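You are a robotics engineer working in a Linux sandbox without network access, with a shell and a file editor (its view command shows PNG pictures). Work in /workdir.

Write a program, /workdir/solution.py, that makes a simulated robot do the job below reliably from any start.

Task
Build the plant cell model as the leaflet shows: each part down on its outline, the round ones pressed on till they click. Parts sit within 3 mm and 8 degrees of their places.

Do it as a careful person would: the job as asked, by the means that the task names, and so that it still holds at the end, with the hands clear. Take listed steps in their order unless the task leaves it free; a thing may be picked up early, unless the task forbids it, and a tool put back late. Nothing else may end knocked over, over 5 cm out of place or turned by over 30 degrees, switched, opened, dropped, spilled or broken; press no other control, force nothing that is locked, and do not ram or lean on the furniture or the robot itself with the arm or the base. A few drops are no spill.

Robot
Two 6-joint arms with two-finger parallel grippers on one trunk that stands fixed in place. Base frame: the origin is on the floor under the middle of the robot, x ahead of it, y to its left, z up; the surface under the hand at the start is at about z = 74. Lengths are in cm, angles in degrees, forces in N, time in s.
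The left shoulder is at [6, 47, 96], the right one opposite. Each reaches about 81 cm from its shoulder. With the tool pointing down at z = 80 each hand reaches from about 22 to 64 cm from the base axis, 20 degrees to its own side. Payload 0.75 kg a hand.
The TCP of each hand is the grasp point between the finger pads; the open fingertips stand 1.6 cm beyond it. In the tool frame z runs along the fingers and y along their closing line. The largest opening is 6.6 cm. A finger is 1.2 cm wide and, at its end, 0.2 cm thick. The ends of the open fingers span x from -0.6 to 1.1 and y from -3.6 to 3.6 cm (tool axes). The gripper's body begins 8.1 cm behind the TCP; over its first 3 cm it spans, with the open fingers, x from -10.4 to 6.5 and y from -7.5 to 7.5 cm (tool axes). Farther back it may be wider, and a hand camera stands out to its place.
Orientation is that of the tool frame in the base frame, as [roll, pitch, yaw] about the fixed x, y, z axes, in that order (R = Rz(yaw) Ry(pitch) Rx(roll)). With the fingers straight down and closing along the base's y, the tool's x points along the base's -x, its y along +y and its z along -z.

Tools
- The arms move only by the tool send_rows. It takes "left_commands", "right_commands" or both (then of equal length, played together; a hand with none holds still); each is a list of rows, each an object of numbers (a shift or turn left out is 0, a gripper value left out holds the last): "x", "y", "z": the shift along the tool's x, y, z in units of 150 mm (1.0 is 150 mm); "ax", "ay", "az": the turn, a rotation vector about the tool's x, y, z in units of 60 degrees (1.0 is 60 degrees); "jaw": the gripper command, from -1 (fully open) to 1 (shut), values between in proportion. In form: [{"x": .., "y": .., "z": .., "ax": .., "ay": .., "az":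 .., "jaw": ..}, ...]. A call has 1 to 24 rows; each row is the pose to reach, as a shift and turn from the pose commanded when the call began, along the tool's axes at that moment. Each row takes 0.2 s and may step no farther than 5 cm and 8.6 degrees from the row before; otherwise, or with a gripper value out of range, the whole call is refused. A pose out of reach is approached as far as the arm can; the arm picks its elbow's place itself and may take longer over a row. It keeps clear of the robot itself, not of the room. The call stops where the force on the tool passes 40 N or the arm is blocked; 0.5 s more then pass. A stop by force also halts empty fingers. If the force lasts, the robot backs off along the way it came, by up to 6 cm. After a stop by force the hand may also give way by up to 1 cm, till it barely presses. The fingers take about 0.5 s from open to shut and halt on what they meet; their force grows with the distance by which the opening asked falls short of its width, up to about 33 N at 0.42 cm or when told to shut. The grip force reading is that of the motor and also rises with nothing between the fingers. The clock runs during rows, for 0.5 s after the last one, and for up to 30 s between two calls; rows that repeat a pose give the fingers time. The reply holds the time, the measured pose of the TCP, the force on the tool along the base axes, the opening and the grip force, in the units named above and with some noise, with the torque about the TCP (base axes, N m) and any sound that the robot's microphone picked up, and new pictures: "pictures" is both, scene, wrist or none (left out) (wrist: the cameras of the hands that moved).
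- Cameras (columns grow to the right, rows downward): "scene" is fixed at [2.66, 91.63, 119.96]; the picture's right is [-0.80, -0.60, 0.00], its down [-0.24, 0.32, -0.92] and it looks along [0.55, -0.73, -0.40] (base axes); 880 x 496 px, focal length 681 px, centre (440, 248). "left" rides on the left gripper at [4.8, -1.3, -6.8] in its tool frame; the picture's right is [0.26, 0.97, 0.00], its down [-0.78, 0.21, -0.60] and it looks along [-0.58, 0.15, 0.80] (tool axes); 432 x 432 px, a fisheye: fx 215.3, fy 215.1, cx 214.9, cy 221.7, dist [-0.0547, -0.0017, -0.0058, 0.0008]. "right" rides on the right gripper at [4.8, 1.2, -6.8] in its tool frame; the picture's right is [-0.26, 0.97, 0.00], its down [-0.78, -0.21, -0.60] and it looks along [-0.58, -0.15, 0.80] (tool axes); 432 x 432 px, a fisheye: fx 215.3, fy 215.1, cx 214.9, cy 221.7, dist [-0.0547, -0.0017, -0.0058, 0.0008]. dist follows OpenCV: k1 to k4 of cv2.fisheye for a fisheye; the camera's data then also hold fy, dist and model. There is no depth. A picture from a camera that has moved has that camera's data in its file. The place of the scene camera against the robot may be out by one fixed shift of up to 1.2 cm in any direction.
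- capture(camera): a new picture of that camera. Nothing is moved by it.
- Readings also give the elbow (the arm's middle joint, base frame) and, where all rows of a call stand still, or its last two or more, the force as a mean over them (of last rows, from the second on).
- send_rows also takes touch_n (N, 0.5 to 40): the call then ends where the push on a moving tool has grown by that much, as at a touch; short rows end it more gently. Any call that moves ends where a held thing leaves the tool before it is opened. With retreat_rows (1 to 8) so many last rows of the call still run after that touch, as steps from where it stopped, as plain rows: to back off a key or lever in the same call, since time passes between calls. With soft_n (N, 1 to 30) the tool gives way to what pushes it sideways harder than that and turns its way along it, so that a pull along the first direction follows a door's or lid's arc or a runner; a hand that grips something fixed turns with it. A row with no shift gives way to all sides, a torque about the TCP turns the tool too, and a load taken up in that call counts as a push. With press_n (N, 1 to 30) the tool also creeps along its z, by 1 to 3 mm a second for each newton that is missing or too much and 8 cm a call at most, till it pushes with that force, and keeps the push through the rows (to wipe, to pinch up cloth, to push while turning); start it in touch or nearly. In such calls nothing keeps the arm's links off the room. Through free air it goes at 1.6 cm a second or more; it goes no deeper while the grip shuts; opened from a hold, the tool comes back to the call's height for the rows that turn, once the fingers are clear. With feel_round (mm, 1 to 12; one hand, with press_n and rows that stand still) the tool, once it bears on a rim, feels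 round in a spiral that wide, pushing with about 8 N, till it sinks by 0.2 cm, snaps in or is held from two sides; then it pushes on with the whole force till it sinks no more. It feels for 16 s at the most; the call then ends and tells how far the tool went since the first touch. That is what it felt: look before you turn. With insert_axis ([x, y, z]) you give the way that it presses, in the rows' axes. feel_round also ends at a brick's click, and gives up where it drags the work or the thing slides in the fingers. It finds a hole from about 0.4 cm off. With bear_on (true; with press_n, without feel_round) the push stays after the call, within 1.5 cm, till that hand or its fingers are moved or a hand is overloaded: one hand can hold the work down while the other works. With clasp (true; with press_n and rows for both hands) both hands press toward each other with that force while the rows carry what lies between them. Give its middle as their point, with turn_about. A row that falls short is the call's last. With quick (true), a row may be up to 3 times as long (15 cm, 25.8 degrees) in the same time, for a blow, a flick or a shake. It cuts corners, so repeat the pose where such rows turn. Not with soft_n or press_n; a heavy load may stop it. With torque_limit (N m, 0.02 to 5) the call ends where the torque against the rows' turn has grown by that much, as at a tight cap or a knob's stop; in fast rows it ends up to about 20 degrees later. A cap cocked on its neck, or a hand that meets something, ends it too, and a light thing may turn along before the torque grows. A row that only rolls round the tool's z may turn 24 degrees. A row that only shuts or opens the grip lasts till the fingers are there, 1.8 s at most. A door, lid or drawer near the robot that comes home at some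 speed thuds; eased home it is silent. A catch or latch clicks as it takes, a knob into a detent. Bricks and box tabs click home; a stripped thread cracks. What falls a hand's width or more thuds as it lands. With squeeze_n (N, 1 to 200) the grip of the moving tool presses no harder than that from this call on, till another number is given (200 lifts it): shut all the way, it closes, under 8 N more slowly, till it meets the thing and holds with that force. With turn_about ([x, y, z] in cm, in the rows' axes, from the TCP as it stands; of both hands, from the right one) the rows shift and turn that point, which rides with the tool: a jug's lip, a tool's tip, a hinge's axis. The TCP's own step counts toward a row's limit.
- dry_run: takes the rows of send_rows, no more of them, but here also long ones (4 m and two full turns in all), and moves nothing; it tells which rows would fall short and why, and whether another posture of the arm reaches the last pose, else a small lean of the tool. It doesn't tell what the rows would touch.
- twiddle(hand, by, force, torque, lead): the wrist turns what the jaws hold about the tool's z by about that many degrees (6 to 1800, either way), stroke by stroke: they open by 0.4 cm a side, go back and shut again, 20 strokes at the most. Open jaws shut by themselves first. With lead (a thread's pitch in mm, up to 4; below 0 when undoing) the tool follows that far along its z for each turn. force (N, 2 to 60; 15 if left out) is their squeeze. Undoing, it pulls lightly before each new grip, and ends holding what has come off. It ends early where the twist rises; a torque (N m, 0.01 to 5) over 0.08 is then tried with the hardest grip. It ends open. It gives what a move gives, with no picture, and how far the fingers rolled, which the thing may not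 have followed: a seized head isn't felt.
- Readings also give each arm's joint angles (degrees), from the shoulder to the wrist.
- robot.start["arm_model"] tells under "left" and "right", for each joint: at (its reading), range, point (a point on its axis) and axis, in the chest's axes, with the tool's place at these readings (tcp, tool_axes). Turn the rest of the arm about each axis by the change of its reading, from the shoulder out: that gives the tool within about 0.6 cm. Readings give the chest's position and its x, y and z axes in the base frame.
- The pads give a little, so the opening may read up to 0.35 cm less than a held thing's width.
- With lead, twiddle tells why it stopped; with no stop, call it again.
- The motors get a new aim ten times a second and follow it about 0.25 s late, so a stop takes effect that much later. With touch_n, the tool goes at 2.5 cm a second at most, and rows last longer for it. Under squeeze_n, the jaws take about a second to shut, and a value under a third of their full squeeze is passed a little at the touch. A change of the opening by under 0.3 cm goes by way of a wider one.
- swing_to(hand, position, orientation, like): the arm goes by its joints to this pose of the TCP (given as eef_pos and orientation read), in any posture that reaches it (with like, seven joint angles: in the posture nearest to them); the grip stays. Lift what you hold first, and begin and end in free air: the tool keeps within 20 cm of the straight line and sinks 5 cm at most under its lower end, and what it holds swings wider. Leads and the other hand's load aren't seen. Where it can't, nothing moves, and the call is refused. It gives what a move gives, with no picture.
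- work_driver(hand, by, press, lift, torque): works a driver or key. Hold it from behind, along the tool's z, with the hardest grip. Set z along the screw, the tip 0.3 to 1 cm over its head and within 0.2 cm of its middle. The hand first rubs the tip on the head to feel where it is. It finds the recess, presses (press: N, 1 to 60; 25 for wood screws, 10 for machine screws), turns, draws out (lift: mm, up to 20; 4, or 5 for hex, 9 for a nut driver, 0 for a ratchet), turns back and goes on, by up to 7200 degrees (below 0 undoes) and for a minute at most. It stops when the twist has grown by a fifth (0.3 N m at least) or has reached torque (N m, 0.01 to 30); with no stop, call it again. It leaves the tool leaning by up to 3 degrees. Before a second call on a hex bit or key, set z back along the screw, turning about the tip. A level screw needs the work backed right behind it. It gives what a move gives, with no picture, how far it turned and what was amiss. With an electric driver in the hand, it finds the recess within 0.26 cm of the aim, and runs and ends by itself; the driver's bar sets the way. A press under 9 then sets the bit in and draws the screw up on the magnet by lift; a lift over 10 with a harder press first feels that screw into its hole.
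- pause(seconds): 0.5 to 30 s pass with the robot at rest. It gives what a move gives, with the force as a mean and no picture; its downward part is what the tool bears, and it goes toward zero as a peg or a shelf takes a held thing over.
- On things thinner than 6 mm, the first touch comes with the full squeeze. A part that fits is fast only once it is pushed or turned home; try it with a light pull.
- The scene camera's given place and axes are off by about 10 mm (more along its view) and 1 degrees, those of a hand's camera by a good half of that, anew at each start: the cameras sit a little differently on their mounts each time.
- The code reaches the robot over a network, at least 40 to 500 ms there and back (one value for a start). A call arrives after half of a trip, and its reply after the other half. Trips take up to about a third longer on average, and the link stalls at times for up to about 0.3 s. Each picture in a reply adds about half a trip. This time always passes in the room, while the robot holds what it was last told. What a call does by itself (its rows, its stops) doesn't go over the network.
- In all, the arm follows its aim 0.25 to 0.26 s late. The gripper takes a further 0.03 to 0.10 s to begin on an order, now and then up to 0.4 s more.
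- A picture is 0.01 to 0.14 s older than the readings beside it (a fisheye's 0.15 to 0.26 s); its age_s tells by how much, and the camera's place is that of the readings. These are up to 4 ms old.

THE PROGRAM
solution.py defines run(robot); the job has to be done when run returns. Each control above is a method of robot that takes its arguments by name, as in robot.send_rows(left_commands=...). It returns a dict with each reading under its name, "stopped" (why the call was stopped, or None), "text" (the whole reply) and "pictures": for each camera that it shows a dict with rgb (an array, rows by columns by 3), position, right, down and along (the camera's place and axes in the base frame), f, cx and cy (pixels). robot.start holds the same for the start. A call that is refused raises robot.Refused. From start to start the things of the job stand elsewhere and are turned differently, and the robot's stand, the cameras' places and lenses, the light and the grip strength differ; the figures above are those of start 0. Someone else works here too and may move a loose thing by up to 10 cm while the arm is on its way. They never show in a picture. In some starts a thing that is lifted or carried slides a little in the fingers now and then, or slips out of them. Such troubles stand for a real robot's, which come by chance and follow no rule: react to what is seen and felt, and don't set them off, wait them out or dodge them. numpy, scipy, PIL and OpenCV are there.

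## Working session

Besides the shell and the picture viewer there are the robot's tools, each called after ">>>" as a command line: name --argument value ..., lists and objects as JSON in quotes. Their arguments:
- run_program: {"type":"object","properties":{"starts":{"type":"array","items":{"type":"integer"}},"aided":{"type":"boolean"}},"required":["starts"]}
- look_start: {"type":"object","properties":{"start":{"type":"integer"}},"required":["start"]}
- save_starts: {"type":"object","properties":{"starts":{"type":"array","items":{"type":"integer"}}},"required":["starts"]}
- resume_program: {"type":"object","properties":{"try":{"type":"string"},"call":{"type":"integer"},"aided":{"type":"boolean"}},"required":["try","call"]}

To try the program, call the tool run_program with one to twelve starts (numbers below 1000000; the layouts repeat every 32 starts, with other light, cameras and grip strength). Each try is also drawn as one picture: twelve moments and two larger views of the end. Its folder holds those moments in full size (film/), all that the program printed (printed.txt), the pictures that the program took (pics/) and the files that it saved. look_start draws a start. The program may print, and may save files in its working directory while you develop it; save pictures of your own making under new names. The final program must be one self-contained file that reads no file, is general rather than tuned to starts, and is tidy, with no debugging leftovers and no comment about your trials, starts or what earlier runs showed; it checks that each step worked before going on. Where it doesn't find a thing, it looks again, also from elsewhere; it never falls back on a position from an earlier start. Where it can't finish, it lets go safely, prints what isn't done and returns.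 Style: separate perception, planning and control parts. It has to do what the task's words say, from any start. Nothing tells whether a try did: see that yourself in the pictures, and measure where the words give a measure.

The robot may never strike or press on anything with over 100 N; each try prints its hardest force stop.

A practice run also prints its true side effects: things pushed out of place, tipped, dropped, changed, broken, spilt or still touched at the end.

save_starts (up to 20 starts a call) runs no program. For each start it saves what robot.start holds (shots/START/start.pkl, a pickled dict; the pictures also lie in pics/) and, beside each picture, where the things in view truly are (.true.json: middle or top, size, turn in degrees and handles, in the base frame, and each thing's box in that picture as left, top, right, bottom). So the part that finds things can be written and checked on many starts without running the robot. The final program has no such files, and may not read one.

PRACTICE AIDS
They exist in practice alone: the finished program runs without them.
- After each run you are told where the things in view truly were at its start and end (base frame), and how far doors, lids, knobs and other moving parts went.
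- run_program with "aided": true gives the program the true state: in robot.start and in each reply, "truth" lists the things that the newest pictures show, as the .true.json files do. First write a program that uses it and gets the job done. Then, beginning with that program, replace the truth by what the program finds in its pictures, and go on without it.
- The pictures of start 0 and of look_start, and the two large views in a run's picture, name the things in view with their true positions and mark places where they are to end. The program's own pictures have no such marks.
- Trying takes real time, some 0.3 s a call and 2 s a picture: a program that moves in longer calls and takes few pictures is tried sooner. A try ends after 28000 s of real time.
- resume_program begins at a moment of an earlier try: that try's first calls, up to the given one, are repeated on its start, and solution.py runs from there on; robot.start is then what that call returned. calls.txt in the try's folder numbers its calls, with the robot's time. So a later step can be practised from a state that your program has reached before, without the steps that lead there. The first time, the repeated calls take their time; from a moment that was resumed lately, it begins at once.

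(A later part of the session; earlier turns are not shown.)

```bash
cd /workdir && cat src/60_plan.py
```

```text
# ======================================================================
# Planning
# ======================================================================

TILTS = np.array([-20, -10, 0, 10, 15, 20, 25, 30, 35, 40, 45, 50, 55])
HEADINGS = np.arange(0, 360, 15)
HOP_COST = 3.0


class Obstacles:
    """Height maps of all that a hand must keep clear of, but for the part that it handles."""

    BODY = np.array([[x, y, -8.1] for x in (-10.4, -6, -2, 2.5, 6.5) for y in (-7, -3.5, 0, 3.5, 7)] + [[5.5, 0, -6.3]])
    FINGER = np.array([[x, y, Fingers.TIP - depth] for depth in (0, 0.6, 1.3, 2.2, 3.4, 4.8)
                       for x in (-0.17 - 0.36 * depth, 0.3, 0.82 + 0.2 * depth)
                       for y in (0.1 * depth, 0.18 + 0.44 * depth)])

    def __init__(self, bench, without=None):
        terrain = self.terrain = bench.terrain
        inside = -off_base(bench.base, terrain.points)
        self.kit = np.float32((FLOOR_Z + RIM_HEIGHT * (inside < RIM_WIDTH)) * (inside > 0))
        for part in bench.parts + bench.placed_parts:
            if part is not without:
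                terrain.paint(self.kit, part.footprint(), part.body[:, 2].max())
        self.kit_grown, self.terrain_grown = (cv2.dilate(heights, np.ones((15, 15)))
                                              for heights in (self.kit, terrain.heights))
        self.rims = cv2.dilate(terrain.heights, cv2.getStructuringElement(cv2.MORPH_ELLIPSE, (5, 5)))

    def _sinks(self, heights, tools, points):
        """How deep the points of each tool pose sink into a height map."""
        placed = points @ np.swapaxes(tools[..., :3, :3], -1, -2) + tools[..., None, :3, 3]
        return (self.terrain.at(heights, placed) - placed[..., 2]).max(-1)

    def _fingers(self, gap):
        finger = self.FINGER + (0, gap / 2, 0)
        return np.vstack([finger, finger * (1, -1, 1)])

    def cost(self, tools, gaps=()):
        """The cost of coming near things with the hand's body and, at the given gaps, with its fingers."""
        checks = [(self.kit_grown, self.BODY, 0.8, 5), (self.terrain_grown, self.BODY, 0.5, 1)]
        if len(gaps):
            fingers = np.vstack([self._fingers(gap) for gap in gaps])
            checks += [(self.kit, fingers, 0.1, 10), (self.rims, fingers, 0.3, 5)]
        return sum(weight * np.maximum(self._sinks(heights, tools, points) + margin, 0)
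                   for heights, points, margin, weight in checks)

    def headroom(self, tools, gap, load=np.zeros((0, 3))):
        """How far the hand, with the points of its load, stays above everything along a path of tool poses."""
        points = np.vstack([self.BODY, self._fingers(gap), load])
        return -self._sinks(np.maximum(self.kit_grown, self.terrain_grown), tools, points).max()

    def free_spots(self, radius, keep_clear=None):
        """Places on bare, level ground with that much room all round."""
        terrain, taken = self.terrain, np.float32(self.kit > 0)
        if keep_clear is not None:
            terrain.paint(taken, keep_clear, 1)
        free = (terrain.depth_within(terrain.level) > radius + 1) & (terrain.depth_within(taken == 0) > radius + 2.5)
        spots = np.dstack([terrain.points[..., :2], terrain.heights])
        return spots[::8, ::8][free[::8, ::8]]


def beam_clearance(tools):
    """How far the hand stays from the beam that carries the arms along the table's near edge."""
    corners = np.array([[x, y, -8.1] for x in (-10.4, 6.5) for y in (-7, 7)] + [[5.5, 0, -6.3], [0, 5, -3], [0, -5, -3]])
    x, z = (tools[..., axis, :3] @ corners.T + tools[..., axis, 3:] for axis in (0, 2))
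    return np.hypot(np.maximum(x - 14, 0), np.maximum(z - 77, 0)).min(-1) - 5


def strain(arm, tools):
    """The cost of an arm's posture at tool poses and just above them; infinite where it can't work."""
    kinematics, costs = arm.kinematics, []
    for poses in (tools, raised(tools, 4)):
        joints = kinematics.inverse(poses) - arm.model.offsets
        stretch, roll, bend = np.linalg.norm(kinematics.wrist(poses), axis=-1), abs(joints[..., 3]), joints[..., 4]
        leeway = np.minimum(joints - kinematics.limits[:, 0], kinematics.limits[:, 1] - joints)
        fits = ((leeway > (5, 1, 5, 5, 5, 8)).all(-1) & (bend > 9) & (roll < 105)
                & (stretch < kinematics.upper_arm + kinematics.forearm - 0.6))
        awkward = [np.maximum(stretch - 55, 0) / 4, np.maximum(32 - stretch, 0) / 6, roll / 100,
                   np.maximum(28 - bend, 0) / 14, np.maximum(60 - leeway[..., 5], 0) / 60,
                   np.maximum(6 - leeway[..., 1], 0) / 2]
        costs.append(np.where(fits, np.square(awkward).sum(0), np.inf))
    return np.maximum(*costs) + np.square(tilt_of(tools) / 35) + np.square(np.maximum(2.5 - beam_clearance(tools), 0))


def strain_at_slot(arm, tools):
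    """Fitting a part asks for a more upright hand than taking it."""
    return 1.5 * strain(arm, tools) + np.square(np.maximum(tilt_of(tools) - 22, 0) / 8)


def grips(height, headings, tilts):
    """Tool poses, in the frame of a thing's foot, that grip its middle with the fingertips at that height."""
    axes, angle = tool_axes(headings, tilts), np.radians(tilts)
    rise = height + (Fingers.TIP - GRIP_POINT[2]) * np.cos(angle) + 0.5 * abs(np.sin(angle))
    return frame(np.multiply.outer(rise, (0, 0, 1)) - axes @ GRIP_POINT, axes)


def width_across(kind, skew):
    """A part's width between fingers whose heading is skewed against its length."""
    ring = oval(kind.length / 2, kind.width / 2, kind.power, 96)[0] @ level_axes(skew)
    return 2 * abs(ring[abs(ring[:, 0]) < 1.0, 1]).max()


def repeats(tools, headings):
    """How often the fingers have closed along about the same line before."""
    return sum(np.exp(-np.square(wrap(heading_of(tools) - heading, 180) / 25)) for heading in headings)


def fitting_yaws(kind):
    return HEADINGS if kind.round else np.array([0, 180])


@dataclass
class Pick:
    """A way to take a part: the tool's pose in the part's frame, and how wide to open."""
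    cost: float
    arm: object
    part: Part
    grip: np.ndarray
    gap: float


@dataclass
class Put:
    """A way to put a held part down: its pose in the room, on its slot or on a spot of the table."""
    cost: float
    pose: np.ndarray
    on_slot: bool


class Route:
    """The cheapest ways to bring a part to its slot, set down and taken anew on the way where one grip won't do.

    Costs are tabled by arm, by hold (across the part, or by its ends) and by the hand's tilt.
    """

    def __init__(self, arms, bench, slot, part=None, pull=None):
        """Given a pull of the base, the part is only taken out of its way."""
        kind = self.kind = slot.kind
        self.arms, self.pull = arms, pull
        self.obstacles = Obstacles(bench, without=part)
        self.goal = shifted(bench.base, (-pull.distance if pull else 0, 0, 0)) @ slot.pose
        self.holds = (0,) if kind.round or kind.length > WIDEST_GAP - 0.8 else (0, 90)
        helds = inverse(grips(kind.grip_height, np.array(self.holds)[:, None], TILTS))
        self.direct = np.array([[self._cost_at_slot(arm, held).min(0) for held in helds] for arm in arms])

    @property
    def _goals(self):
        return self.goal @ frame(axes=level_axes(fitting_yaws(self.kind)))

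    def _cost_at_slot(self, arm, helds):
        """For each way round that fits the slot, the cost of each of a stack of holds."""
        tools, by_ends = self._goals[:, None] @ inverse(helds), not self.kind.round and abs(helds[0, 1, 0]) > 0.7
        cost = strain_at_slot(arm, tools) + 5 * by_ends
        gap = (self.kind.length if by_ends else self.kind.width) + 0.8
        return cost if self.pull else cost + self.obstacles.cost(tools, [gap])

    def _cost_at_spots(self, arm, tools):
        cost = strain(arm, tools)
        cost[cost < np.inf] += self.obstacles.cost(tools[cost < np.inf])
        return cost

    @staticmethod
    def _lean_cost(lean):
        """A part let go on the table at a slight lean settles by itself."""
        return np.where(abs(lean) <= 16, np.square(lean / 9), np.inf)

    @cached_property
    def spots(self):
        return self.obstacles.free_spots(self.kind.length / 2, self.pull.swept if self.pull else None)

    @cached_property
    def _by_spots(self):
        """The cost to go of a part that lies at each spot in each yaw, and of a held one that is first set down."""
        tools = frame(self.spots)[:, None, None] @ grips(self.kind.grip_height, HEADINGS[:, None], TILTS)
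        alike = len(fitting_yaws(self.kind))
        costs = np.array([self._cost_at_spots(arm, tools) for arm in self.arms])
        costs = costs.reshape(len(self.arms), len(self.spots), alike, len(HEADINGS) // alike, len(TILTS)).min(2)
        costs = np.stack([np.roll(costs, -hold // HEADINGS[1], 2) + hold / 90 for hold in self.holds], 1)
        held, leaning = self.direct, self._lean_cost(TILTS[:, None] - TILTS)
        for _ in range(3):
            lying = HOP_COST + (costs + np.minimum(held, self.direct)[:, :, None, None]).min((0, 1, 4))
            held = ((costs + lying[..., None]).min((2, 3), initial=np.inf)[:, :, None] + leaning).min(3)
        return np.tile(lying, alike), held

    def _picks(self, part, onward, short=0.0):
        """The best grips of each sort; a short grip takes the part nearer to the hand than its middle."""
        kind = self.kind
        for skew in (0,) if kind.round else (0, -15, 15, -30, 30, -45, 45, 75, 90, 105):
            width, hold = width_across(kind, skew), int(skew > 45)
            choices = grips(kind.grip_height, skew + fitting_yaws(kind)[:, None], TILTS)
            choices = shifted(choices, short * unit(choices[..., :3, 0] * (1, 1, 0)))
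            tools = part.pose @ choices
            for room, penalty in ((2.0, 0), (1.1, 0.7)) if width < WIDEST_GAP - 0.6 and hold < len(self.holds) else ():
                gap = min(width + room, WIDEST_GAP)
                extra = self.obstacles.cost(tools, np.linspace(width, gap, 3)) + penalty + hold
                extra += np.square((skew - 90 * hold) / 12) + 2 * repeats(tools, part.failed_headings)
                for arm, rest in zip(self.arms, onward):
                    cost = strain(arm, tools) + extra + rest[hold]
                    yield Pick(cost.min(), arm, part, choices[best_of(cost)], gap)

    def pick(self, part, favourite=None):
        """The best way to take the part; the arm that is at work already is slightly favoured."""
        def cheapest(onward, short=0.0):
            return min(self._picks(part, onward, short), key=lambda pick: pick.cost - 0.3 * (pick.arm is favourite))

        if not self.pull:
            pick = cheapest(self.direct)
            if pick.cost < self.direct.min() + HOP_COST + 1:
                return pick
        by_spot = self._by_spots[1]
        pick = cheapest(by_spot if self.pull else np.minimum(by_spot, self.direct))
        for short in np.linspace(0.3, 0.45 + (self.kind.length - self.kind.width) / 2, 3):
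            if pick.cost == np.inf:
                pick = cheapest(by_spot, short)
        return pick

    def put(self, arm, held, onto_slot):
        """The best place for the part that an arm holds, with the pose held in its tool."""
        best = Put(np.inf, self.goal, True)
        if onto_slot and not self.pull:
            costs = self._cost_at_slot(arm, held[None])
            best = Put(costs.min(), self._goals[costs.argmin()], True)
        if best.cost < self.direct.min() + HOP_COST or not len(self.spots):
            return best
        for lean in (0, -6, 6, -11, 11, -16, 16):
            axes = turn(lean * held[1, :3])
            rest = frame((0, 0, -(SHAPES[self.kind].cloud @ axes[2]).min()), axes)
            poses = frame(self.spots[:, None], level_axes(HEADINGS)) @ rest
            costs = (self._cost_at_spots(arm, poses @ inverse(held)) + self._by_spots[0] + self._lean_cost(lean)
                     + 0.02 * apart(poses, arm.tool))
            if costs.min() < best.cost:
                best = Put(costs.min(), poses[best_of(costs)], False)
        return best


def best_of(costs):
    return np.unravel_index(costs.argmin(), costs.shape)


@dataclass
class Pull:
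    """A way to draw the cell base nearer by its rim; grip is the tool's pose in the base's frame."""
    cost: float
    distance: float
    arm: object = None
    grip: np.ndarray = None
    swept: np.ndarray = None
    blockers: list = ()


class PullPlanner:
    """Weighs drawing the cell base toward the robot, for slots that the arms reach only at a slant or not at all."""

    NEAREST = 23.0
    GAP = 2.6

    def __init__(self, arms, bench):
        self.arms, self.bench = arms, bench

    def _effort(self, base):
        """Roughly what the open slots would cost with the base at that pose."""
        total = 0
        for kind in KINDS:
            slots = [slot for slot in self.bench.open_slots if slot.kind == kind]
            if slots:
                costs = rough_costs(self.arms, base, slots, self.bench.loose(kind))
                total += costs[linear_sum_assignment(costs)].sum()
        return total

    def _rim_grips(self):
        """Grips on the near rim, with a cost that grows with their distance from the line of the pull."""
        base = self.bench.base
        corners = np.c_[octagon(*np.subtract(BASE_HALF, RIM_WIDTH / 2), BASE_CORNER - 0.3 * RIM_WIDTH), np.zeros(8)]
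        feet = np.array([frame(a + share * (b - a), level_axes(bearing(b - a)))
                         for a, b in zip(corners, np.roll(corners, -1, 0))
                         for share in np.linspace(0, 1, int(np.linalg.norm(b - a) / 1.3) + 1)[1:-1]])
        offsets = feet[:, :3, 3] @ base[:3, :3].T
        near = (offsets[:, 0] < 0) & (abs(offsets[:, 1]) < 6)
        choices = feet[near, None, None] @ grips(0.15, np.array([[0], [180]]), TILTS[TILTS <= 30])
        return choices, np.square(offsets[near, 1] / 2.5)[:, None, None] + self._crowding(base @ choices)

    def _crowding(self, tools):
        return Obstacles(replace(self.bench, parts=[])).cost(tools, [self.GAP])

    def best(self):
        bench, terrain = self.bench, self.bench.terrain
        corners, (choices, grip_costs) = base_corners(bench.base), self._rim_grips()
        pulls = [Pull(self._effort(bench.base), 0.0)]
        for distance in np.arange(corners[:, 0].min() - self.NEAREST, 3, -2.0):
            end = shifted(bench.base, (-distance, 0, 0))
            swept = np.vstack([corners, base_corners(end)])
            area = np.zeros(terrain.heights.shape, np.float32)
            terrain.paint(area, swept, 1)
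            if (terrain.heights[area > 0] > TABLE_Z + 2).any():
                continue
            room = terrain.depth_within(area == 0)
            blockers = [part for part in bench.loose_parts
                        if terrain.at(room, part.body).min() < 1.5 and off_base(bench.base, part.middle) > 0]
            effort = self._effort(end) + 1.3 * HOP_COST * (1 + len(blockers)) + 0.1 * distance
            for arm in self.arms:
                costs = grip_costs + np.maximum(*(strain(arm, base @ choices) for base in (bench.base, end)))
                pulls.append(Pull(effort + costs.min(), distance, arm, choices[best_of(costs)], swept, blockers))
        return min(pulls, key=lambda pull: pull.cost)


def rough_costs(arms, base, slots, parts):
    """What each of some slots would cost with each of some parts of their kind, leaving obstacles aside."""
    def by_tilt(measure, pose):
        kind = slots[0].kind
        tools = pose @ grips(kind.grip_height, fitting_yaws(kind)[:, None], TILTS)
        return np.array([measure(arm, tools).min(0) for arm in arms])

    costs = np.zeros((len(slots), len(parts)))
    takes = [by_tilt(strain, part.pose) for part in parts]
    for row, slot in enumerate(slots):
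        put = by_tilt(strain_at_slot, base @ slot.pose)
        for column, (part, take) in enumerate(zip(parts, takes)):
            reach = np.array([np.linalg.norm((part.middle - arm.kinematics.shoulder)[:2]) for arm in arms])
            by_spot = put.min(1) + 1.5 * HOP_COST + np.clip(reach - 50, 0, 25) / 3
            costs[row, column] = min((take + put).min(), by_spot.min(), 100)
    return costs


def choose_part(arms, bench, slot):
    """The loose part that suits a slot best, given the other open slots of its kind; first one that lies on the base."""
    parts = bench.loose(slot.kind)
    parts = [part for part in parts if off_base(bench.base, part.middle) < 0] or parts
    slots = [slot] + [other for other in bench.open_slots if other.kind == slot.kind and other != slot]
    return parts[linear_sum_assignment(rough_costs(arms, bench.base, slots[:len(parts)], parts))[1][0]]
```

```bash
cd /workdir && cat src/70_arm.py src/80_skills.py
```

```text
# ======================================================================
# Control: one arm
# ======================================================================

@dataclass
class Shot:
    """A hand camera's picture with the readings that go with it."""
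    arm: object
    rgb: np.ndarray
    joints: np.ndarray
    gap: float

    def view(self, base):
        model = self.arm.model
        return View(self.rgb, self.arm.lens, model.camera(self.joints), Fingers(model.mount, self.gap), base)


class Arm:
    """Moves one hand between true poses, allowing for the sag and friction of its joints."""

    SAG = np.array([0.0, 1.49, 0.34, 0.35, 0.15, 0.0])
    FRICTION = np.array([0.15, 0.35, 0.24, 0.18, 0.28, 0.18])
    LOADED_FRICTION = np.array([0.0, 0.9, 0.24, 0.0, 0.0, 0.0])
    ROWS_PER_CALL = 24

    def __init__(self, robot, side):
        start, picture = robot.start, robot.start["pictures"][side]
        self.robot, self.side, self.outward = robot, side, 1 if side == "left" else -1
        self.kinematics = Kinematics(start["arm_model"][side], np.array(start["chest position"]))
        self.lens = Lens(picture)
        self.last_sound, self.trim = None, np.zeros(6)
        self._note(start)
        left, _, right = np.linalg.svd(np.array([picture["right"], picture["down"], picture["along"]]).T)
        self.model = ArmModel(self.kinematics, inverse(self.read_pose) @ frame(picture["position"], left @ right))
        self.aim, self.aim_known = self.read_pose, False

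    def _note(self, reply):
        axes = Rotation.from_euler("xyz", reply[self.side + "_orientation"], degrees=True).as_matrix()
        self.read_pose = frame(reply[self.side + "_eef_pos"], axes)
        self.joints = self.kinematics.inverse(self.read_pose)
        angles = np.delete(reply[self.side + "_joint angles"], 2)
        if angles[2] < 35 or angles[4] < 8:
            self.joints = angles
        self.gap = reply[self.side + "_finger_gap"]
        self.stopped = reply.get("stopped") or next((key for key in reply if "out of reach" in key), None)
        self.last_sound = reply.get("heard") or self.last_sound

    @property
    def tool(self):
        return self.model.tool(self.joints)

    @property
    def camera(self):
        return self.model.camera(self.joints)

    def heading_to(self, point):
        return bearing(point[:2] - self.kinematics.shoulder[:2])

    def shoot(self):
        return Shot(self, self.robot.capture(camera=self.side)["pictures"][self.side]["rgb"], self.joints, self.gap)

    def _sag(self, joints):
        leverage = self.kinematics.leverage(joints)
        return self.SAG * leverage + self.trim, self.FRICTION + self.LOADED_FRICTION * abs(leverage)

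    def _play(self, commands, gap=None, **options):
        """Sends commanded joint angles as rows; False if the robot stopped on the way."""
        poses = []
        for pose in map(self.kinematics.forward, commands):
            last = poses[-1] if poses else self.aim
            step = twist_of(inverse(last) @ pose)
            count = int(max(np.linalg.norm(step[:3]) / 4.8, np.linalg.norm(step[3:]) / 8.4)) + 1
            poses += [last @ twist(step * k / count) for k in range(1, count + 1)]
        for first in range(0, len(poses), self.ROWS_PER_CALL):
            batch = poses[first:first + self.ROWS_PER_CALL]
            if not self._send([twist_of(inverse(self.aim) @ pose) for pose in batch], gap, **options):
                return False
            self.aim = batch[-1]
        return True

    def _send(self, steps, gap=None, **options):
        rows = [dict(zip(("x", "y", "z", "ax", "ay", "az"), (step / (15, 15, 15, 60, 60, 60)).tolist())) for step in steps]
        if gap is not None:
            rows = [dict(row, jaw=float(np.clip(1 - 2 * gap / WIDEST_GAP, -1, 1))) for row in rows]
        return self._call(self.robot.send_rows, **{self.side + "_commands": rows}, **options)

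    def _call(self, control, **arguments):
        try:
            self._note(control(**arguments))
        except self.robot.Refused as refusal:
            self.stopped = str(refusal)
            return False
        if self.stopped:
            self._lose_aim()
        return not self.stopped

    def _lose_aim(self):
        """After a stop or a press, the commanded pose is known only roughly."""
        self.aim, self.aim_known = self.kinematics.forward(self.joints - self._sag(self.joints)[0]), False

    def follow(self, path, gap=None, free=False):
        """Goes through joint angles, each joint led by its friction, and eases the lead off at the end.

        In free air, what is left over trims the next commands.
        """
        commands, last, lead = [], self.joints, 0
        for joints in path:
            sag, friction = self._sag(joints)
            lead = lead if joints is last else friction * np.clip((joints - last) / 0.04, -1, 1)
            commands.append(joints - sag + lead)
            last = joints
        commands += commands[-1:] * 2 + [last - sag]
        idle = np.ptp([self.joints, *path], axis=0) < 1e-6
        arrived = self._play(np.where(idle, self.kinematics.inverse(self.aim), commands), gap)
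        if arrived and free:
            self.trim = np.clip(self.trim + 0.4 * np.clip(self.joints - last, -0.5, 0.5), -0.8, 0.8)
        return arrived

    def line(self, start, end, step):
        shift, swing = end[:3, 3] - start[:3, 3], turn_of(end[:3, :3] @ start[:3, :3].T)
        count = int(max(np.linalg.norm(shift) / step, np.linalg.norm(swing) / 7.5)) + 1
        return [self.model.joints(frame(start[:3, 3] + shift * k / count, turn(swing * k / count) @ start[:3, :3]))
                for k in range(1, count + 1)]

    def move(self, pose, step=1.5, free=False):
        return self.follow(self.line(self.tool, pose, step), free=free)

    def _rates(self, point):
        """Shift of a point of the tool, and turn of the tool, per degree of each joint."""
        jacobian = self.kinematics.jacobian(self.joints)
        return jacobian[:3] + np.radians(np.cross(jacobian[3:].T, self.tool[:3, :3] @ point)).T, jacobian[3:]

    def _creep(self, change, distance, free=False):
        return self.follow([self.joints + share * change for share in np.linspace(0, 1, int(distance / 0.3) + 2)[1:]], free=free)

    def nudge(self, pose, point, free=True):
        """Brings a point of the tool to where a pose nearby has it, by the joints that move most finely."""
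        tool, (shifts, swings) = self.tool, self._rates(point)
        shift, swing = carry(pose, point) - carry(tool, point), turn_of(pose[:3, :3] @ tool[:3, :3].T)
        for used in ([3, 4, 5], [1, 3, 4, 5], [0, 1, 4, 5]):
            change = np.zeros(6)
            change[used] = np.linalg.lstsq(np.vstack([5 * shifts[:2], shifts[2], swings[2]])[:, used],
                                           np.r_[5 * shift[:2], shift[2], swing[2]], rcond=None)[0]
            if abs(shifts[2] @ change - shift[2]) < 0.1 and np.linalg.norm(swings @ change - swing) < 1.5:
                return self._creep(change, np.linalg.norm(shift), free)
        return self.move(pose, 0.4, free)

    def sinking_way(self, point):
        """The line, per cm of height, on which the shoulder alone moves a point of the tool."""
        way = self._rates(point)[0][:, 1]
        return way / way[2]

    def sink(self, point, depth):
        """Lowers a point of the tool by the shoulder alone, so that friction can't bend its way."""
        return self._creep(-depth / self._rates(point)[0][2, 1] * np.eye(6)[1], depth)

    def settle(self, pose, point, tolerance, tries=5):
        """Brings a point of the tool into place, within a tolerance as seen from above."""
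        for _ in range(tries):
            miss = carry(pose, point) - carry(self.tool, point)
            if np.linalg.norm(miss * (1, 1, 0.4)) < tolerance:
                break
            if not (self.nudge(pose, point) if np.linalg.norm(miss) < 0.6 else self.move(pose, 0.8, free=True)):
                return False
        return True

    def arc(self, start, end):
        """Tool poses from one to another by way of the joints, with the height on a straight ramp."""
        first, last = self.model.joints(start), self.model.joints(end)
        count = int(max(np.linalg.norm(end[:3, 3] - start[:3, 3]) / 3.5, abs(last - first).max() / 7.0)) + 1
        shares = np.linspace(0, 1, count + 1)
        poses = np.array([self.model.tool(first + share * (last - first)) for share in shares])
        poses[:, 2, 3] = start[2, 3] + shares * (end[2, 3] - start[2, 3])
        return poses

    def travel(self, goal, height, gap=None):
        """Rises to a clear height, goes over and comes straight down to the goal."""
        up, over = (raised(end, max(height - end[2, 3], 0)) for end in (self.tool, goal))
        if not self.aim_known:
            self.move(raised(up, 1))
            self.swing(self.tool)
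        path = self.line(self.tool, up, 1.8)
        path += path[-1:] + [self.model.joints(pose) for pose in self.arc(up, over)[1:]]
        if over[2, 3] > goal[2, 3] + 0.2:
            path += path[-1:] + self.line(over, goal, 1.8)
        self.trim = self.trim / 2
        if self.follow(path, gap, free=True):
            return True
        if "out of reach" in self.stopped and self.tool[2, 3] > height - 1.5:
            self.move(raised(self.tool, 5))
            return self.swing(raised(over, 5)) and self.follow(self.line(self.tool, goal, 1.8), gap)
        return False

    def swing(self, pose):
        """Goes by the joints through free air; afterwards the commanded pose is known again."""
        joints = self.model.joints(pose)
        command = joints - self.SAG * self.kinematics.leverage(joints)
        aim = self.kinematics.forward(command)
        angles = Rotation.from_matrix(aim[:3, :3]).as_euler("xyz", degrees=True)
        if self._call(self.robot.swing_to, hand=self.side, position=aim[:3, 3].tolist(), orientation=angles.tolist(),
                      like=np.insert(command, 2, 0).tolist()):
            self.aim, self.aim_known, self.trim = aim, True, np.zeros(6)
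        return not self.stopped

    def feel_in(self, force):
        """Presses straight down, and feels round for the way in if the load doesn't sink at once."""
        down = self.read_pose[:3, :3].T @ (0, 0, -1)
        self._send([np.zeros(6)], press_n=force, feel_round=5, insert_axis=down.tolist())
        self._lose_aim()

    def grip(self, gap, squeeze=200):
        return self._send([np.zeros(6)], gap, squeeze_n=squeeze)


# ======================================================================
# Control: looking round
# ======================================================================

class Setback(Exception):
    """A step didn't work; what is known of the table has been brought up to date."""


class Hands:
    """Both arms at the table: one works while the other waits aside."""

    def __init__(self, robot):
        self.arms = [Arm(robot, "right"), Arm(robot, "left")]
        self.bench = Bench(level_frame(48, 0, FLOOR_Z, 0))
        self.tracker = BaseTracker()
        self.active = None

    @staticmethod
    def _parking(arm):
        return frame((30, 42 * arm.outward, 97), tool_axes(0))

    def wake(self):
        for arm in self.arms:
            arm.swing(raised(arm.tool, 2))
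        self.active = self.arms[1]

    def park(self):
        if self.active:
            self.go(self.active, self._parking(self.active), WIDEST_GAP)
            self.active = None

    def try_go(self, arm, goal, gap=None, load=np.zeros((0, 3))):
        """Takes a hand to a pose, over all that is known to be in the way; False if it was stopped."""
        if arm is not self.active:
            self.park()
            self.active = arm
        height = 85.0
        if self.bench.terrain:
            height = max(min(arm.tool[2, 3], goal[2, 3]), 80.0)
            path = arm.arc(*(raised(end, max(height - end[2, 3], 0)) for end in (arm.tool, goal)))
            path[:, 2, 3] = height
            height += np.clip(1.3 - Obstacles(self.bench).headroom(path, gap or arm.gap, load), 0, 12)
        return arm.travel(goal, height, gap)

    def go(self, arm, goal, gap=None, load=np.zeros((0, 3))):
        if not self.try_go(arm, goal, gap, load):
            raise Setback(f"the {arm.side} hand was stopped on its way")

    def look(self, arm):
        return arm.shoot().view(self.bench.base)

    def see_base(self, view, anew=False):
        """The base's pose as a view shows it, or None."""
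        fit = (self.tracker.discover if anew else self.tracker.locate)(view, self.bench.placed)
        if fit is None:
            return None
        view.base = self.bench.base = levelled(view.pose @ fit.pose, FLOOR_Z)
        return view.pose @ fit.pose

    def find_base(self, arm, load=None):
        """The base's pose, seen from where the hand is or else from higher up."""
        for lookout in (None, (44, 14, 94), (44, 0, 94), (50, 28, 94)):
            if lookout:
                place = np.multiply(lookout, (1, arm.outward, 1))
                self.try_go(arm, frame(place, tool_axes(arm.heading_to(place), 10)))
            view = self.look(arm)
            if load:
                view.cover(carry(load.pose, SHAPES[load.kind].cloud))
            base = self.see_base(view)
            if base is not None:
                return base
        raise Setback("the cell base wasn't found")

    def look_at(self, point, height=88.0, swivel=0.0, arm=None):
        """A view of a point on the table, from as near above it as an arm comes."""
        arm = arm or self.arms[int(point[1] > 0)]
        heading = arm.heading_to(point)
        for back in range(0, 40, 2):
            tool = frame((*(point - back * heading_vector(heading))[:2], height), tool_axes(heading + swivel, min(back, 20)))
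            if strain(arm, tool) < 4:
                break
        self.go(arm, tool)
        return self.look(arm)


class Survey:
    """Finds the cell base, calibrates both arms on it, and maps the table."""

    STATIONS = ((38, 10, -15), (54, 22, 10), (62, 44, 10), (38, 46, -15))
    CALIBRATION_VIEWS = ((-70, 0, 84), (0, 0, 90), (0, 30, 85), (100, 0, 84), (150, -20, 86),
                         (45, 30, 84), (-45, 30, 84), (0, 15, 83), (125, -25, 85))

    def __init__(self, hands):
        self.hands, self.bench = hands, hands.bench
        self.calibration = Calibration([arm.model for arm in hands.arms])

    def _tour(self, arm, height=95.0, heading=0.0):
        for x, y, tilt in self.STATIONS:
            if self.hands.try_go(arm, frame((x, y * arm.outward, height), tool_axes(heading * arm.outward, tilt))):
                yield arm.shoot()

    def _find_base(self, shots):
        return any(self.hands.see_base(shot.view(self.bench.base), anew=True) is not None for shot in shots)

    def _calibrate(self, arm):
        """Sights the base in several postures of the arm."""
        sighted = 0
        for swivel, tilt, height in self.CALIBRATION_VIEWS:
            heading = arm.heading_to(self.bench.base[:3, 3])
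            tool = frame((*self.bench.base[:2, 3], height), tool_axes(heading + swivel * arm.outward, tilt))
            tool = shifted(tool, -4 * heading_vector(heading))
            while np.linalg.norm(arm.kinematics.wrist(tool)) > 57:
                tool = shifted(tool, -heading_vector(heading))
            if sighted == 5 or not self.hands.try_go(arm, tool):
                continue
            shot = arm.shoot()
            fit = self.hands.tracker.locate(shot.view(self.bench.base), [])
            if fit and fit.hits > 220:
                if apart(arm.model.camera(shot.joints) @ fit.pose, self.bench.base) > (6, 3, 1.5, 1.5, 1.5)[sighted]:
                    self.calibration.note_base_moved()
                self.calibration.add_sight(arm.model, shot.joints, fit.pose)
                self.calibration.solve()
                self.bench.base = levelled(arm.model.camera(shot.joints) @ fit.pose, FLOOR_Z)
                sighted += 1

    def run(self):
        right, left = self.hands.arms
        shots = list(self._tour(right)) + list(self._tour(left))
        others = (shot for heading in (-35, 35) for arm in (left, right) for shot in self._tour(arm, 90, heading))
        if not self._find_base(itertools.chain(shots, others)):
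            raise Setback("the cell base wasn't found")
        for arm in (left, right):
            self._calibrate(arm)
        views = [shot.view(self.bench.base) for shot in shots]
        for view in views:
            self.bench.update(view)
        self.bench.terrain = Terrain(views, self.bench.base, self.bench.loose_parts)

    def look_for(self, kind):
        """Looks the table over until a loose part of that kind is seen."""
        for height, heading in ((92, -25), (88, 25)):
            for arm in sorted(self.hands.arms, key=lambda arm: arm is not self.hands.active):
                for shot in self._tour(arm, height, heading):
                    self.bench.update(shot.view(self.bench.base))
                    if any(part.sureness > 0.5 for part in self.bench.loose(kind)):
                        return
```

```bash
cd /workdir && cat src/85_handling.py src/90_main.py dev/trace.py
```

```text
# ======================================================================
# Control: handling the parts
# ======================================================================

class Slipped(Setback):
    """A part has left the hand."""


@dataclass
class Load:
    """A part in a hand: its pose in the tool, the opening that holds it, and where it was taken."""
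    arm: Arm
    kind: Kind
    held: np.ndarray
    width: float
    origin: np.ndarray

    @property
    def pose(self):
        return self.arm.tool @ self.held

    @property
    def foot(self):
        return self.held[:3, 3]

    @property
    def points(self):
        return carry(self.held, SHAPES[self.kind].cloud[::4])

    @property
    def lost(self):
        return self.arm.gap < min(self.width, self.kind.width) - 0.7

    def tool_for(self, pose):
        return pose @ inverse(self.held)

    def miss(self, pose):
        """The twist from a pose to where the part is."""
        return twist_of(inverse(pose) @ self.pose)


class Handling:
    """Taking, carrying and setting down one part; each step checks itself and raises Setback if it fails."""

    ABOVE = 4.0

    def __init__(self, hands):
        self.hands, self.bench = hands, hands.bench

    def take(self, pick):
        arm, part, kind = pick.arm, pick.part, pick.part.kind
        planned = part.pose
        part.failed_headings.append(heading_of(planned @ pick.grip))
        self.hands.go(arm, raised(planned @ pick.grip, self.ABOVE), pick.gap)
        part.sureness = min(part.sureness, 0.55)
        self.bench.update(self.hands.look(arm), [kind])
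        if part not in self.bench.parts or apart(part.pose, planned) > 1.5 or abs(yaw_of(inverse(planned) @ part.pose)) > 12:
            part.failed_headings.pop()
            raise Setback(f"the {kind.name} isn't where it was")
        if apart(part.pose @ pick.grip, arm.tool) > 0.4:
            arm.move(raised(part.pose @ pick.grip, self.ABOVE - 1), free=True)
        try:
            self._surround(pick)
            return self._close_on(pick)
        except Setback:
            arm.grip(pick.gap)
            arm.move(raised(arm.tool, self.ABOVE))
            raise

    def _surround(self, pick):
        """Brings the open fingers down round the part, correcting by sight."""
        arm, part, kind = pick.arm, pick.part, pick.part.kind
        ground, room = self.bench.ground(part.middle), np.array((0.14, 0.25, 0.16) if kind.round else (0.25, 0.25, 0.25))
        arrived, heights = arm.move(part.pose @ pick.grip, step=1.0), []
        for leniency in (1, 1.2, 1.4, 1.7):
            pose, support = refit_standing(self.hands.look(arm), kind, part.pose, ground, 0.7, (-6, 0, 6))
            if support < 0.5 or not arrived:
                break
            heights.append(pose[2, 3])
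            part.move_to(slid_in_sight(pose, arm.camera, np.mean(heights)))
            wanted = part.pose @ pick.grip
            if (abs(twist_of(inverse(wanted) @ raised(arm.tool, 0.05))[:3]) < leniency * room).all():
                return
            arrived = arm.settle(wanted, GRIP_POINT, 0.06, tries=2)
        raise Setback(f"the fingers didn't get round the {kind.name}")

    def _close_on(self, pick):
        """Shuts the fingers gently, and firmly only once the part is seen to sit well between them."""
        arm, part, kind = pick.arm, pick.part, pick.part.kind
        arm.grip(0, squeeze=8)
        planned, skew = inverse(pick.grip), wrap(heading_of(pick.grip), 90)
        width = kind.length if abs(planned[1, 0]) > 0.7 and not kind.round else kind.width
        before = inverse(arm.tool) @ part.pose
        guess = arm.tool @ shifted(before, (0, -before[1, 3], 0))
        pose, support = refit_standing(self.hands.look(arm), kind, guess, self.bench.ground(part.middle), 0.5,
                                       np.arange(min(skew, 0) - 8, max(skew, 0) + 9, 4))
        held = inverse(arm.tool) @ pose
        along, across, depth = abs(held - planned)[:3, 3]
        if support > 0.5:
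            part.move_to(pose)
            if along < (0.35 if kind.round else 0.8) and across < 0.2 and depth < 0.45 and abs(arm.gap - width) < 0.3:
                arm.grip(0)
                if -0.4 < arm.gap - width < 0.15:
                    self.bench.parts.remove(part)
                    return Load(arm, kind, held, arm.gap, pose)
        raise Setback(f"the grip on the {kind.name} didn't hold")

    def check(self, load):
        """Raises Slipped if the part is no longer between the fingers."""
        if "left the tool" in (load.arm.stopped or ""):
            load.arm.grip(0)
        if load.lost:
            self.bench.parts.append(Part(load.kind, levelled(load.pose, self.bench.ground(load.pose[:3, 3])), 0.5))
            load.arm.grip(load.width + 1.5)
            raise Slipped(f"the {load.kind.name} slipped out")

    def carry(self, load, pose):
        try:
            self.hands.go(load.arm, load.tool_for(pose), load=load.points)
        finally:
            self.check(load)

    def release(self, load):
        arm = load.arm
        arm.grip(min(arm.gap + 1.1, WIDEST_GAP))
        arm.move(raised(arm.tool, self.ABOVE))

    def set_down(self, load, pose):
        self.carry(load, raised(pose, 1.8))
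        held, load.held = load.held, refit_held(self.hands.look(load.arm), load.kind, load.held)[0]
        if np.linalg.norm(turn_of(inverse(held) @ load.held)) > 8:
            raise Setback(f"the {load.kind.name} has swung in the fingers")
        load.arm.move(load.tool_for(raised(pose, -0.2)), step=0.5)
        self.check(load)
        if load.miss(pose)[2] > 0.9:
            raise Setback(f"there is something under the {load.kind.name}")
        self.let_go(load)

    def let_go(self, load):
        self.bench.parts.append(Part(load.kind, levelled(load.pose, self.bench.ground(load.pose[:3, 3]))))
        self.release(load)

    def pull_base(self, pull):
        arm, start = pull.arm, self.bench.base
        self.hands.go(arm, raised(start @ pull.grip, self.ABOVE), PullPlanner.GAP)
        base = self.hands.find_base(arm)
        if apart(base, start) > 1.5:
            raise Setback("the cell base isn't where it was")
        arm.move(raised(base @ pull.grip, 2), free=True)
        arm.move(base @ pull.grip, step=0.7)
        arm.grip(0)
        if arm.gap > RIM_WIDTH - 0.5:
            grip = inverse(self.bench.base) @ arm.tool
            arm.move(shifted(arm.tool, (-pull.distance, 0, 0)), step=1.0)
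            self.bench.base = levelled(arm.tool @ inverse(grip), FLOOR_Z)
            arm.move(arm.tool)
        arm.grip(PullPlanner.GAP)
        arm.move(raised(arm.tool, self.ABOVE + 3))
        if self.hands.find_base(arm)[0, 3] > start[0, 3] - pull.distance + 3:
            raise Setback("the cell base didn't come along")


class Fitting:
    """Puts a held part on its slot: over it by sight, down by feel, and home till it clicks if it is round."""

    HIGH = 3.2
    HOVER = 1.2
    TRIES = 6
    PLAIN_TRIES = 3

    def __init__(self, handling, load, slot, pose):
        self.handling, self.hands, self.bench = handling, handling.hands, handling.bench
        self.load, self.arm, self.slot = load, load.arm, slot
        self.goal, self.place = pose, inverse(self.bench.base) @ pose

    def run(self):
        self.handling.carry(self.load, raised(self.goal, self.HIGH))
        self._sight()
        for attempt in range(self.TRIES):
            self._line_up()
            if self._snap_on(attempt) if self.slot.kind.round else self._lay_on(attempt):
                self.handling.release(self.load)
                return self._verify()
            self._back_off()
        raise Setback(f"the {self.slot.kind.name} wouldn't go down")

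    def _sight(self):
        """Looks at the held part and at the base; either may have moved so far that a new plan is needed."""
        load, wanted = self.load, self.load.tool_for(self.goal)
        self.handling.check(load)
        view = self.hands.look(self.arm)
        load.held = refit_held(view, load.kind, load.held)[0]
        view.cover(carry(load.pose, SHAPES[load.kind].cloud))
        base = self.hands.see_base(view)
        if base is None:
            self.hands.find_base(self.arm, load)
            raise Setback("the cell base wasn't in sight")
        self.goal = base @ self.place
        change = twist_of(inverse(wanted) @ load.tool_for(self.goal))
        if np.linalg.norm(change[:3]) > 2 or np.linalg.norm(change[3:]) > 8:
            raise Setback("the cell base or the held part has moved")

    @property
    def _height(self):
        return self.load.miss(self.goal)[2]

    @property
    def _hover(self):
        """Where the part waits so as to sink squarely onto its peg or rib."""
        entry = 0.65 if self.slot.kind.round else 0.55
        above = np.clip(self._height, self.HOVER - 0.15, self.HOVER + 0.1) - entry
        return shifted(raised(self.goal, entry), above * self.arm.sinking_way(self.load.foot))

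    def _line_up(self):
        load = self.load
        for _ in range(4):
            if not self.arm.settle(load.tool_for(self._hover), load.foot, 0.05, tries=4):
                self.handling.check(load)
                break
            self._sight()
            if apart(load.pose, self._hover) < 0.07 and abs(load.miss(self.goal)[5]) < 1:
                break
        if apart(load.pose, self._hover) > 0.3 or self.arm.stopped:
            raise Setback(f"the {load.kind.name} can't be brought over its place")

    def _enter(self):
        """Lowers the part, and presses it down if it passes over its peg or rib."""
        self.arm.last_sound = None
        self.arm.sink(self.load.foot, self._height - 0.2)
        self.handling.check(self.load)
        if self._height > 0.5 and not self._clicked:
            return False
        self.arm.nudge(self.load.tool_for(raised(self.goal, -0.4 if self.slot.kind.round else -0.25)), self.load.foot, free=False)
        self.handling.check(self.load)
        return True

    @property
    def _clicked(self):
        return (self.arm.last_sound or "").endswith("snap")

    def _snap_on(self, attempt):
        if (self._enter() or attempt >= self.PLAIN_TRIES) and not self._clicked:
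            self.arm.feel_in(12 + 2 * attempt)
        return self._clicked

    def _lay_on(self, attempt):
        if not self._enter():
            if attempt < self.PLAIN_TRIES:
                return False
            self.arm.feel_in(5)
        self._sight()
        miss = self.load.miss(self.goal)
        return np.linalg.norm(miss[:2]) < 0.25 and miss[2] < 0.35 and np.linalg.norm(miss[3:5]) < 7

    def _back_off(self):
        arm = self.arm
        if not arm.aim_known:
            arm.move(raised(arm.tool, self.HIGH))
            arm.swing(arm.tool)
        else:
            arm.move(raised(arm.tool, max(self.HOVER - self._height, 0.5)), step=0.5)
        self._sight()

    def _verify(self):
        """Books the part as placed if it has clicked and stayed so, or is seen on its outline."""
        slot = self.slot
        self.bench.placed.append(slot)
        if slot.kind.round and self._clicked:
            return
        view = self.hands.look(self.arm)
        base = self.hands.see_base(view)
        if slot.kind.round or seat_support(view, slot.kind, self.goal if base is None else base @ self.place) < 0.6:
            self.bench.placed.remove(slot)
            self.bench.parts.append(Part(slot.kind, self.goal))
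# ======================================================================
# The job
# ======================================================================

class Builder:
    """Goes through the leaflet's steps, trying each one anew after a setback."""

    TRIES = 8

    def __init__(self, robot):
        self.hands = Hands(robot)
        self.arms, self.bench = self.hands.arms, self.hands.bench
        self.survey, self.handling = Survey(self.hands), Handling(self.hands)
        self.weighed_base = None

    def _persist(self, step, *arguments):
        for _ in range(self.TRIES):
            try:
                return step(*arguments)
            except Setback as setback:
                last = setback
        raise last

    def _move_part(self, part, slot, pull=None):
        """Takes a part once, and puts it on its slot or at least nearer to that."""
        route = Route(self.arms, self.bench, slot, part, pull)
        pick = route.pick(part, self.hands.active)
        if pick.cost == np.inf:
            part.sureness = 0.3
            raise Setback(f"the {part.kind.name} is out of reach")
        load = self.handling.take(pick)
        for attempt in range(5):
            put = route.put(load.arm, load.held, onto_slot=attempt < 3)
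            try:
                if put.cost == np.inf:
                    return self.handling.set_down(load, load.origin)
                if put.on_slot:
                    return Fitting(self.handling, load, slot, put.pose).run()
                return self.handling.set_down(load, put.pose)
            except Slipped:
                raise
            except Setback:
                route = Route(self.arms, self.bench, slot, pull=pull)
        self.handling.let_go(load)

    def _bring_base_in_reach(self):
        """Draws the base nearer if that pays; weighed anew whenever the base turns out to have moved."""
        if self.weighed_base is not None and apart(self.weighed_base, self.bench.base) < 3:
            return
        pull = PullPlanner(self.arms, self.bench).best()
        for part in pull.blockers:
            slots = [slot for slot in self.bench.open_slots if slot.kind == part.kind]
            self._move_part(part, min(slots, key=lambda slot: apart(self.bench.base @ slot.pose, part.pose)), pull)
        if pull.distance:
            self.handling.pull_base(pull)
        self.weighed_base = self.bench.base

    def _fill(self, slot):
        for _ in range(4):
            self._persist(self._bring_base_in_reach)
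            if not self.bench.loose(slot.kind):
                self.survey.look_for(slot.kind)
            if not self.bench.loose(slot.kind):
                raise Setback(f"no {slot.kind.name} was found")
            self._move_part(choose_part(self.arms, self.bench, slot), slot)
            if slot in self.bench.placed:
                return
        raise Setback(f"the {slot.kind.name} didn't get to its place")

    def build(self):
        self.hands.wake()
        self.survey.run()
        for slot in SLOTS:
            self._persist(self._fill, slot)
        self.hands.park()


def run(robot):
    try:
        Builder(robot).build()
    except Setback as setback:
        print("Not done:", setback)
# ---- development only ----
import pickle, time, traceback
np.set_printoptions(precision=2,suppress=True,linewidth=220)
class Rec:
    def __init__(s,robot): s._r=robot; s.start=robot.start; s.Refused=robot.Refused; s.f=open('log.txt','w',buffering=1); s.truth=robot.start.get('truth'); s.t0=time.time(); s.clock=0; s.n=0; s.calls=[]; s.views=[]; s.last={}
    def __getattr__(s,n):
        f=getattr(s._r,n)
        def g(**k):
            r=f(**k); s.n+=1; s.clock=r.get('clock',s.clock)
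            if n!='capture': s.last=r
            s.calls.append((n,k,{a:b for a,b in r.items() if a not in('pictures','truth') and (a!='text' or 'press_n' in k)}))
            if n=='capture': s.truth=r.get('truth')
            o=[v for a,v in r.items() if 'out of reach' in a]
            if r.get('stopped') or r.get('heard') or o: s.p('   !',n,(r.get('stopped') or '').split(': ',1)[-1][:50],r.get('heard') or '',*o)
            return r
        return g
    def p(s,*a): print(f'{s.n:4d} {s.clock:4.0f}',*a,file=s.f)
R=None; BLD=None
def _wrap(owner,name,before=None,after=None):
    f=owner[name] if isinstance(owner,dict) else getattr(owner,name)
    def g(*a,**k):
        if before: before(*a,**k)
        try: r=f(*a,**k)
        except Setback as e:
            if not hasattr(e,'told'): e.told=1; R.p('SETBACK',name,e)
            raise
        if after: after(r,*a,**k)
        return r
    if isinstance(owner,dict): owner[name]=g
    else: setattr(owner,name,g)
def _pose(T): return f"({T[0,3]:.1f},{T[1,3]:.1f},{T[2,3]:.2f} y{yaw_of(T):.0f} l{lean_of(T):.0f})"
def _tool(T): return f"h{bearing(-T[:2,0]):.0f} t{tilt_of(T):.0f}"
def _true(kind,T):
    ts=[t for t in R.truth or [] if kind.name in t['name']]
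    if not ts: return ''
    t=min(ts,key=lambda t:np.linalg.norm(np.array(t['centre'])-T[:3,3])); B=[b for b in R.truth if 'base' in b['name']]
    s=f"TRUE {t['centre'][:2]} z{t['foot_top_z'][0]} y{t['yaw']:.0f} l{t['tilt']}"
    if B:
        c=carry(inverse(level_frame(*B[0]['centre'][:2],76,B[0]['yaw'])),t['centre']); sl=min([x for x in SLOTS if x.kind==kind],key=lambda x:np.hypot(x.x-c[0],x.y-c[1]))
        if np.hypot(sl.x-c[0],sl.y-c[1])<3: s+=f" slot{c[:2]-(sl.x,sl.y)} {wrap(t['yaw']-B[0]['yaw']-sl.yaw,180):.0f}"
    return s
def _shot(r,arm):
    import inspect
    R.views.append(dict(n=R.n,h=arm.side,rgb=r.rgb,joints=r.joints,gap=r.gap,values=arm.model.values.copy(),given=arm.model.given_mount,base=BLD.bench.base.copy(),placed=[SLOTS.index(x) for x in BLD.bench.placed],truth=R.truth,by=[f.function for f in inspect.stack(0)[1:9] if f.function not in('g','look')][:3],notes=[]))
def _note(*a): R.views[-1]['notes'].append(a)
_wrap(Arm,'shoot',after=_shot)
def _survey(r,s):
    R.p('base',_pose(s.bench.base),'sights',len(s.calibration.sights),'worst',np.sort(abs(s.calibration._misses(np.concatenate([m.values for m in s.calibration.models]))))[-3:])
    for k in KINDS: R.p('  ',k.name[:6],*[f"{_pose(p.pose)}{p.sureness:.2f}" for p in s.bench.parts if p.kind==k])
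_wrap(Survey,'run',after=_survey)
_wrap(Survey,'look_for',before=lambda s,k:R.p('LOOK FOR',k.name))
_wrap(PullPlanner,'best',after=lambda r,s:R.p('pull',round(r.distance,1),r.arm and r.arm.side,[p.kind.name for p in r.blockers]))
_wrap(Handling,'pull_base',after=lambda r,s,p:R.p('pulled',_pose(s.bench.base)))
_wrap(Handling,'take',before=lambda s,p:R.p('TAKE',p.part.kind.name,p.arm.side,_pose(p.part.pose),_tool(p.part.pose@p.grip),f"skew {wrap(bearing(-p.grip[:2,0]),180)*(not p.part.kind.round):.0f} gap {p.gap:.1f} cost {p.cost:.1f}"),after=lambda r,s,p:R.p('  held',r.held[:3,3],'gap',r.arm.gap))
def _rs(r,v,kind,guess,*a): _note('standing',kind.name,guess,r[0],r[1]); R.p('    stand',R.views[-1]['by'][0][:9],twist_of(inverse(guess)@r[0])[[0,1,2,5]],f'{r[1]:.2f}',_pose(r[0]),_true(kind,r[0]))
_wrap(globals(),'refit_standing',after=_rs)
def _rh(r,v,kind,held): _note('held',kind.name,held,r[0],r[1]); R.p('    inhand',twist_of(inverse(held)@r[0]),f'{r[1]:.2f}')
_wrap(globals(),'refit_held',after=_rh)
def _loc(r,s,v,*a):
    if r is None: R.p('    NO BASE')
    else: _note('base',r.pose,r.hits,r.support); R.fit=r
_wrap(BaseTracker,'locate',after=_loc)
_wrap(Fitting,'_sight',after=lambda r,s:R.p('    sight',s.load.miss(s.goal),R.fit.hits,f'{R.fit.support:.2f}'))
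_wrap(Fitting,'run',before=lambda s:R.p('FIT',SLOTS.index(s.slot),_tool(s.load.tool_for(s.goal))),after=lambda r,s:R.p('  OK' if s.slot in s.bench.placed else '  NOT OK',SLOTS.index(s.slot),_true(s.slot.kind,s.goal)))
FIT=None
_wrap(Fitting,'_enter',before=lambda s:globals().__setitem__('FIT',s),after=lambda r,s:r and R.p('    lower 0',s.load.miss(s.goal)[:3],R.last[s.arm.side+'_wrist_force']))
_wrap(Arm,'sink',before=lambda s,*a:R.p('    hover',FIT.load.miss(FIT._hover)[:3]),after=lambda r,s,*a:R.p('    lower 1',FIT.load.miss(FIT.goal)[:3],R.last[s.side+'_wrist_force']))
_wrap(Arm,'feel_in',after=lambda r,s,f:R.p('    feel',f,[v for k,v in R.last.items() if 'went since' in k]))
_wrap(Arm,'settle',after=lambda r,s,p,pt,*a,**k:R.p('    settle',carry(s.tool,pt)-carry(p,pt)))
_wrap(Handling,'set_down',before=lambda s,l,p:R.p('SET',_pose(p),_tool(l.tool_for(p))))
_wrap(globals(),'seat_support',after=lambda r,*a:R.p('    seat',round(r,2)))
_wrap(Handling,'check')
for _n in('_fill','_move_part','_bring_base_in_reach'): _wrap(Builder,_n)
_wrap(Builder,'build',before=lambda s:globals().__setitem__('BLD',s))
_run=run
def run(robot):
    global R
    R=Rec(robot)
    try: _run(R)
    except BaseException: R.p(traceback.format_exc()); print('CRASH')
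    finally:
        R.p('END placed',len(BLD.bench.placed),'real',round(time.time()-R.t0),'cpu',round(time.process_time()),'pics',len(R.views))
        st={k:v for k,v in robot.start.items()}
        pickle.dump(dict(start=st,views=R.views,calls=R.calls),open('rec.pkl','wb'))
```

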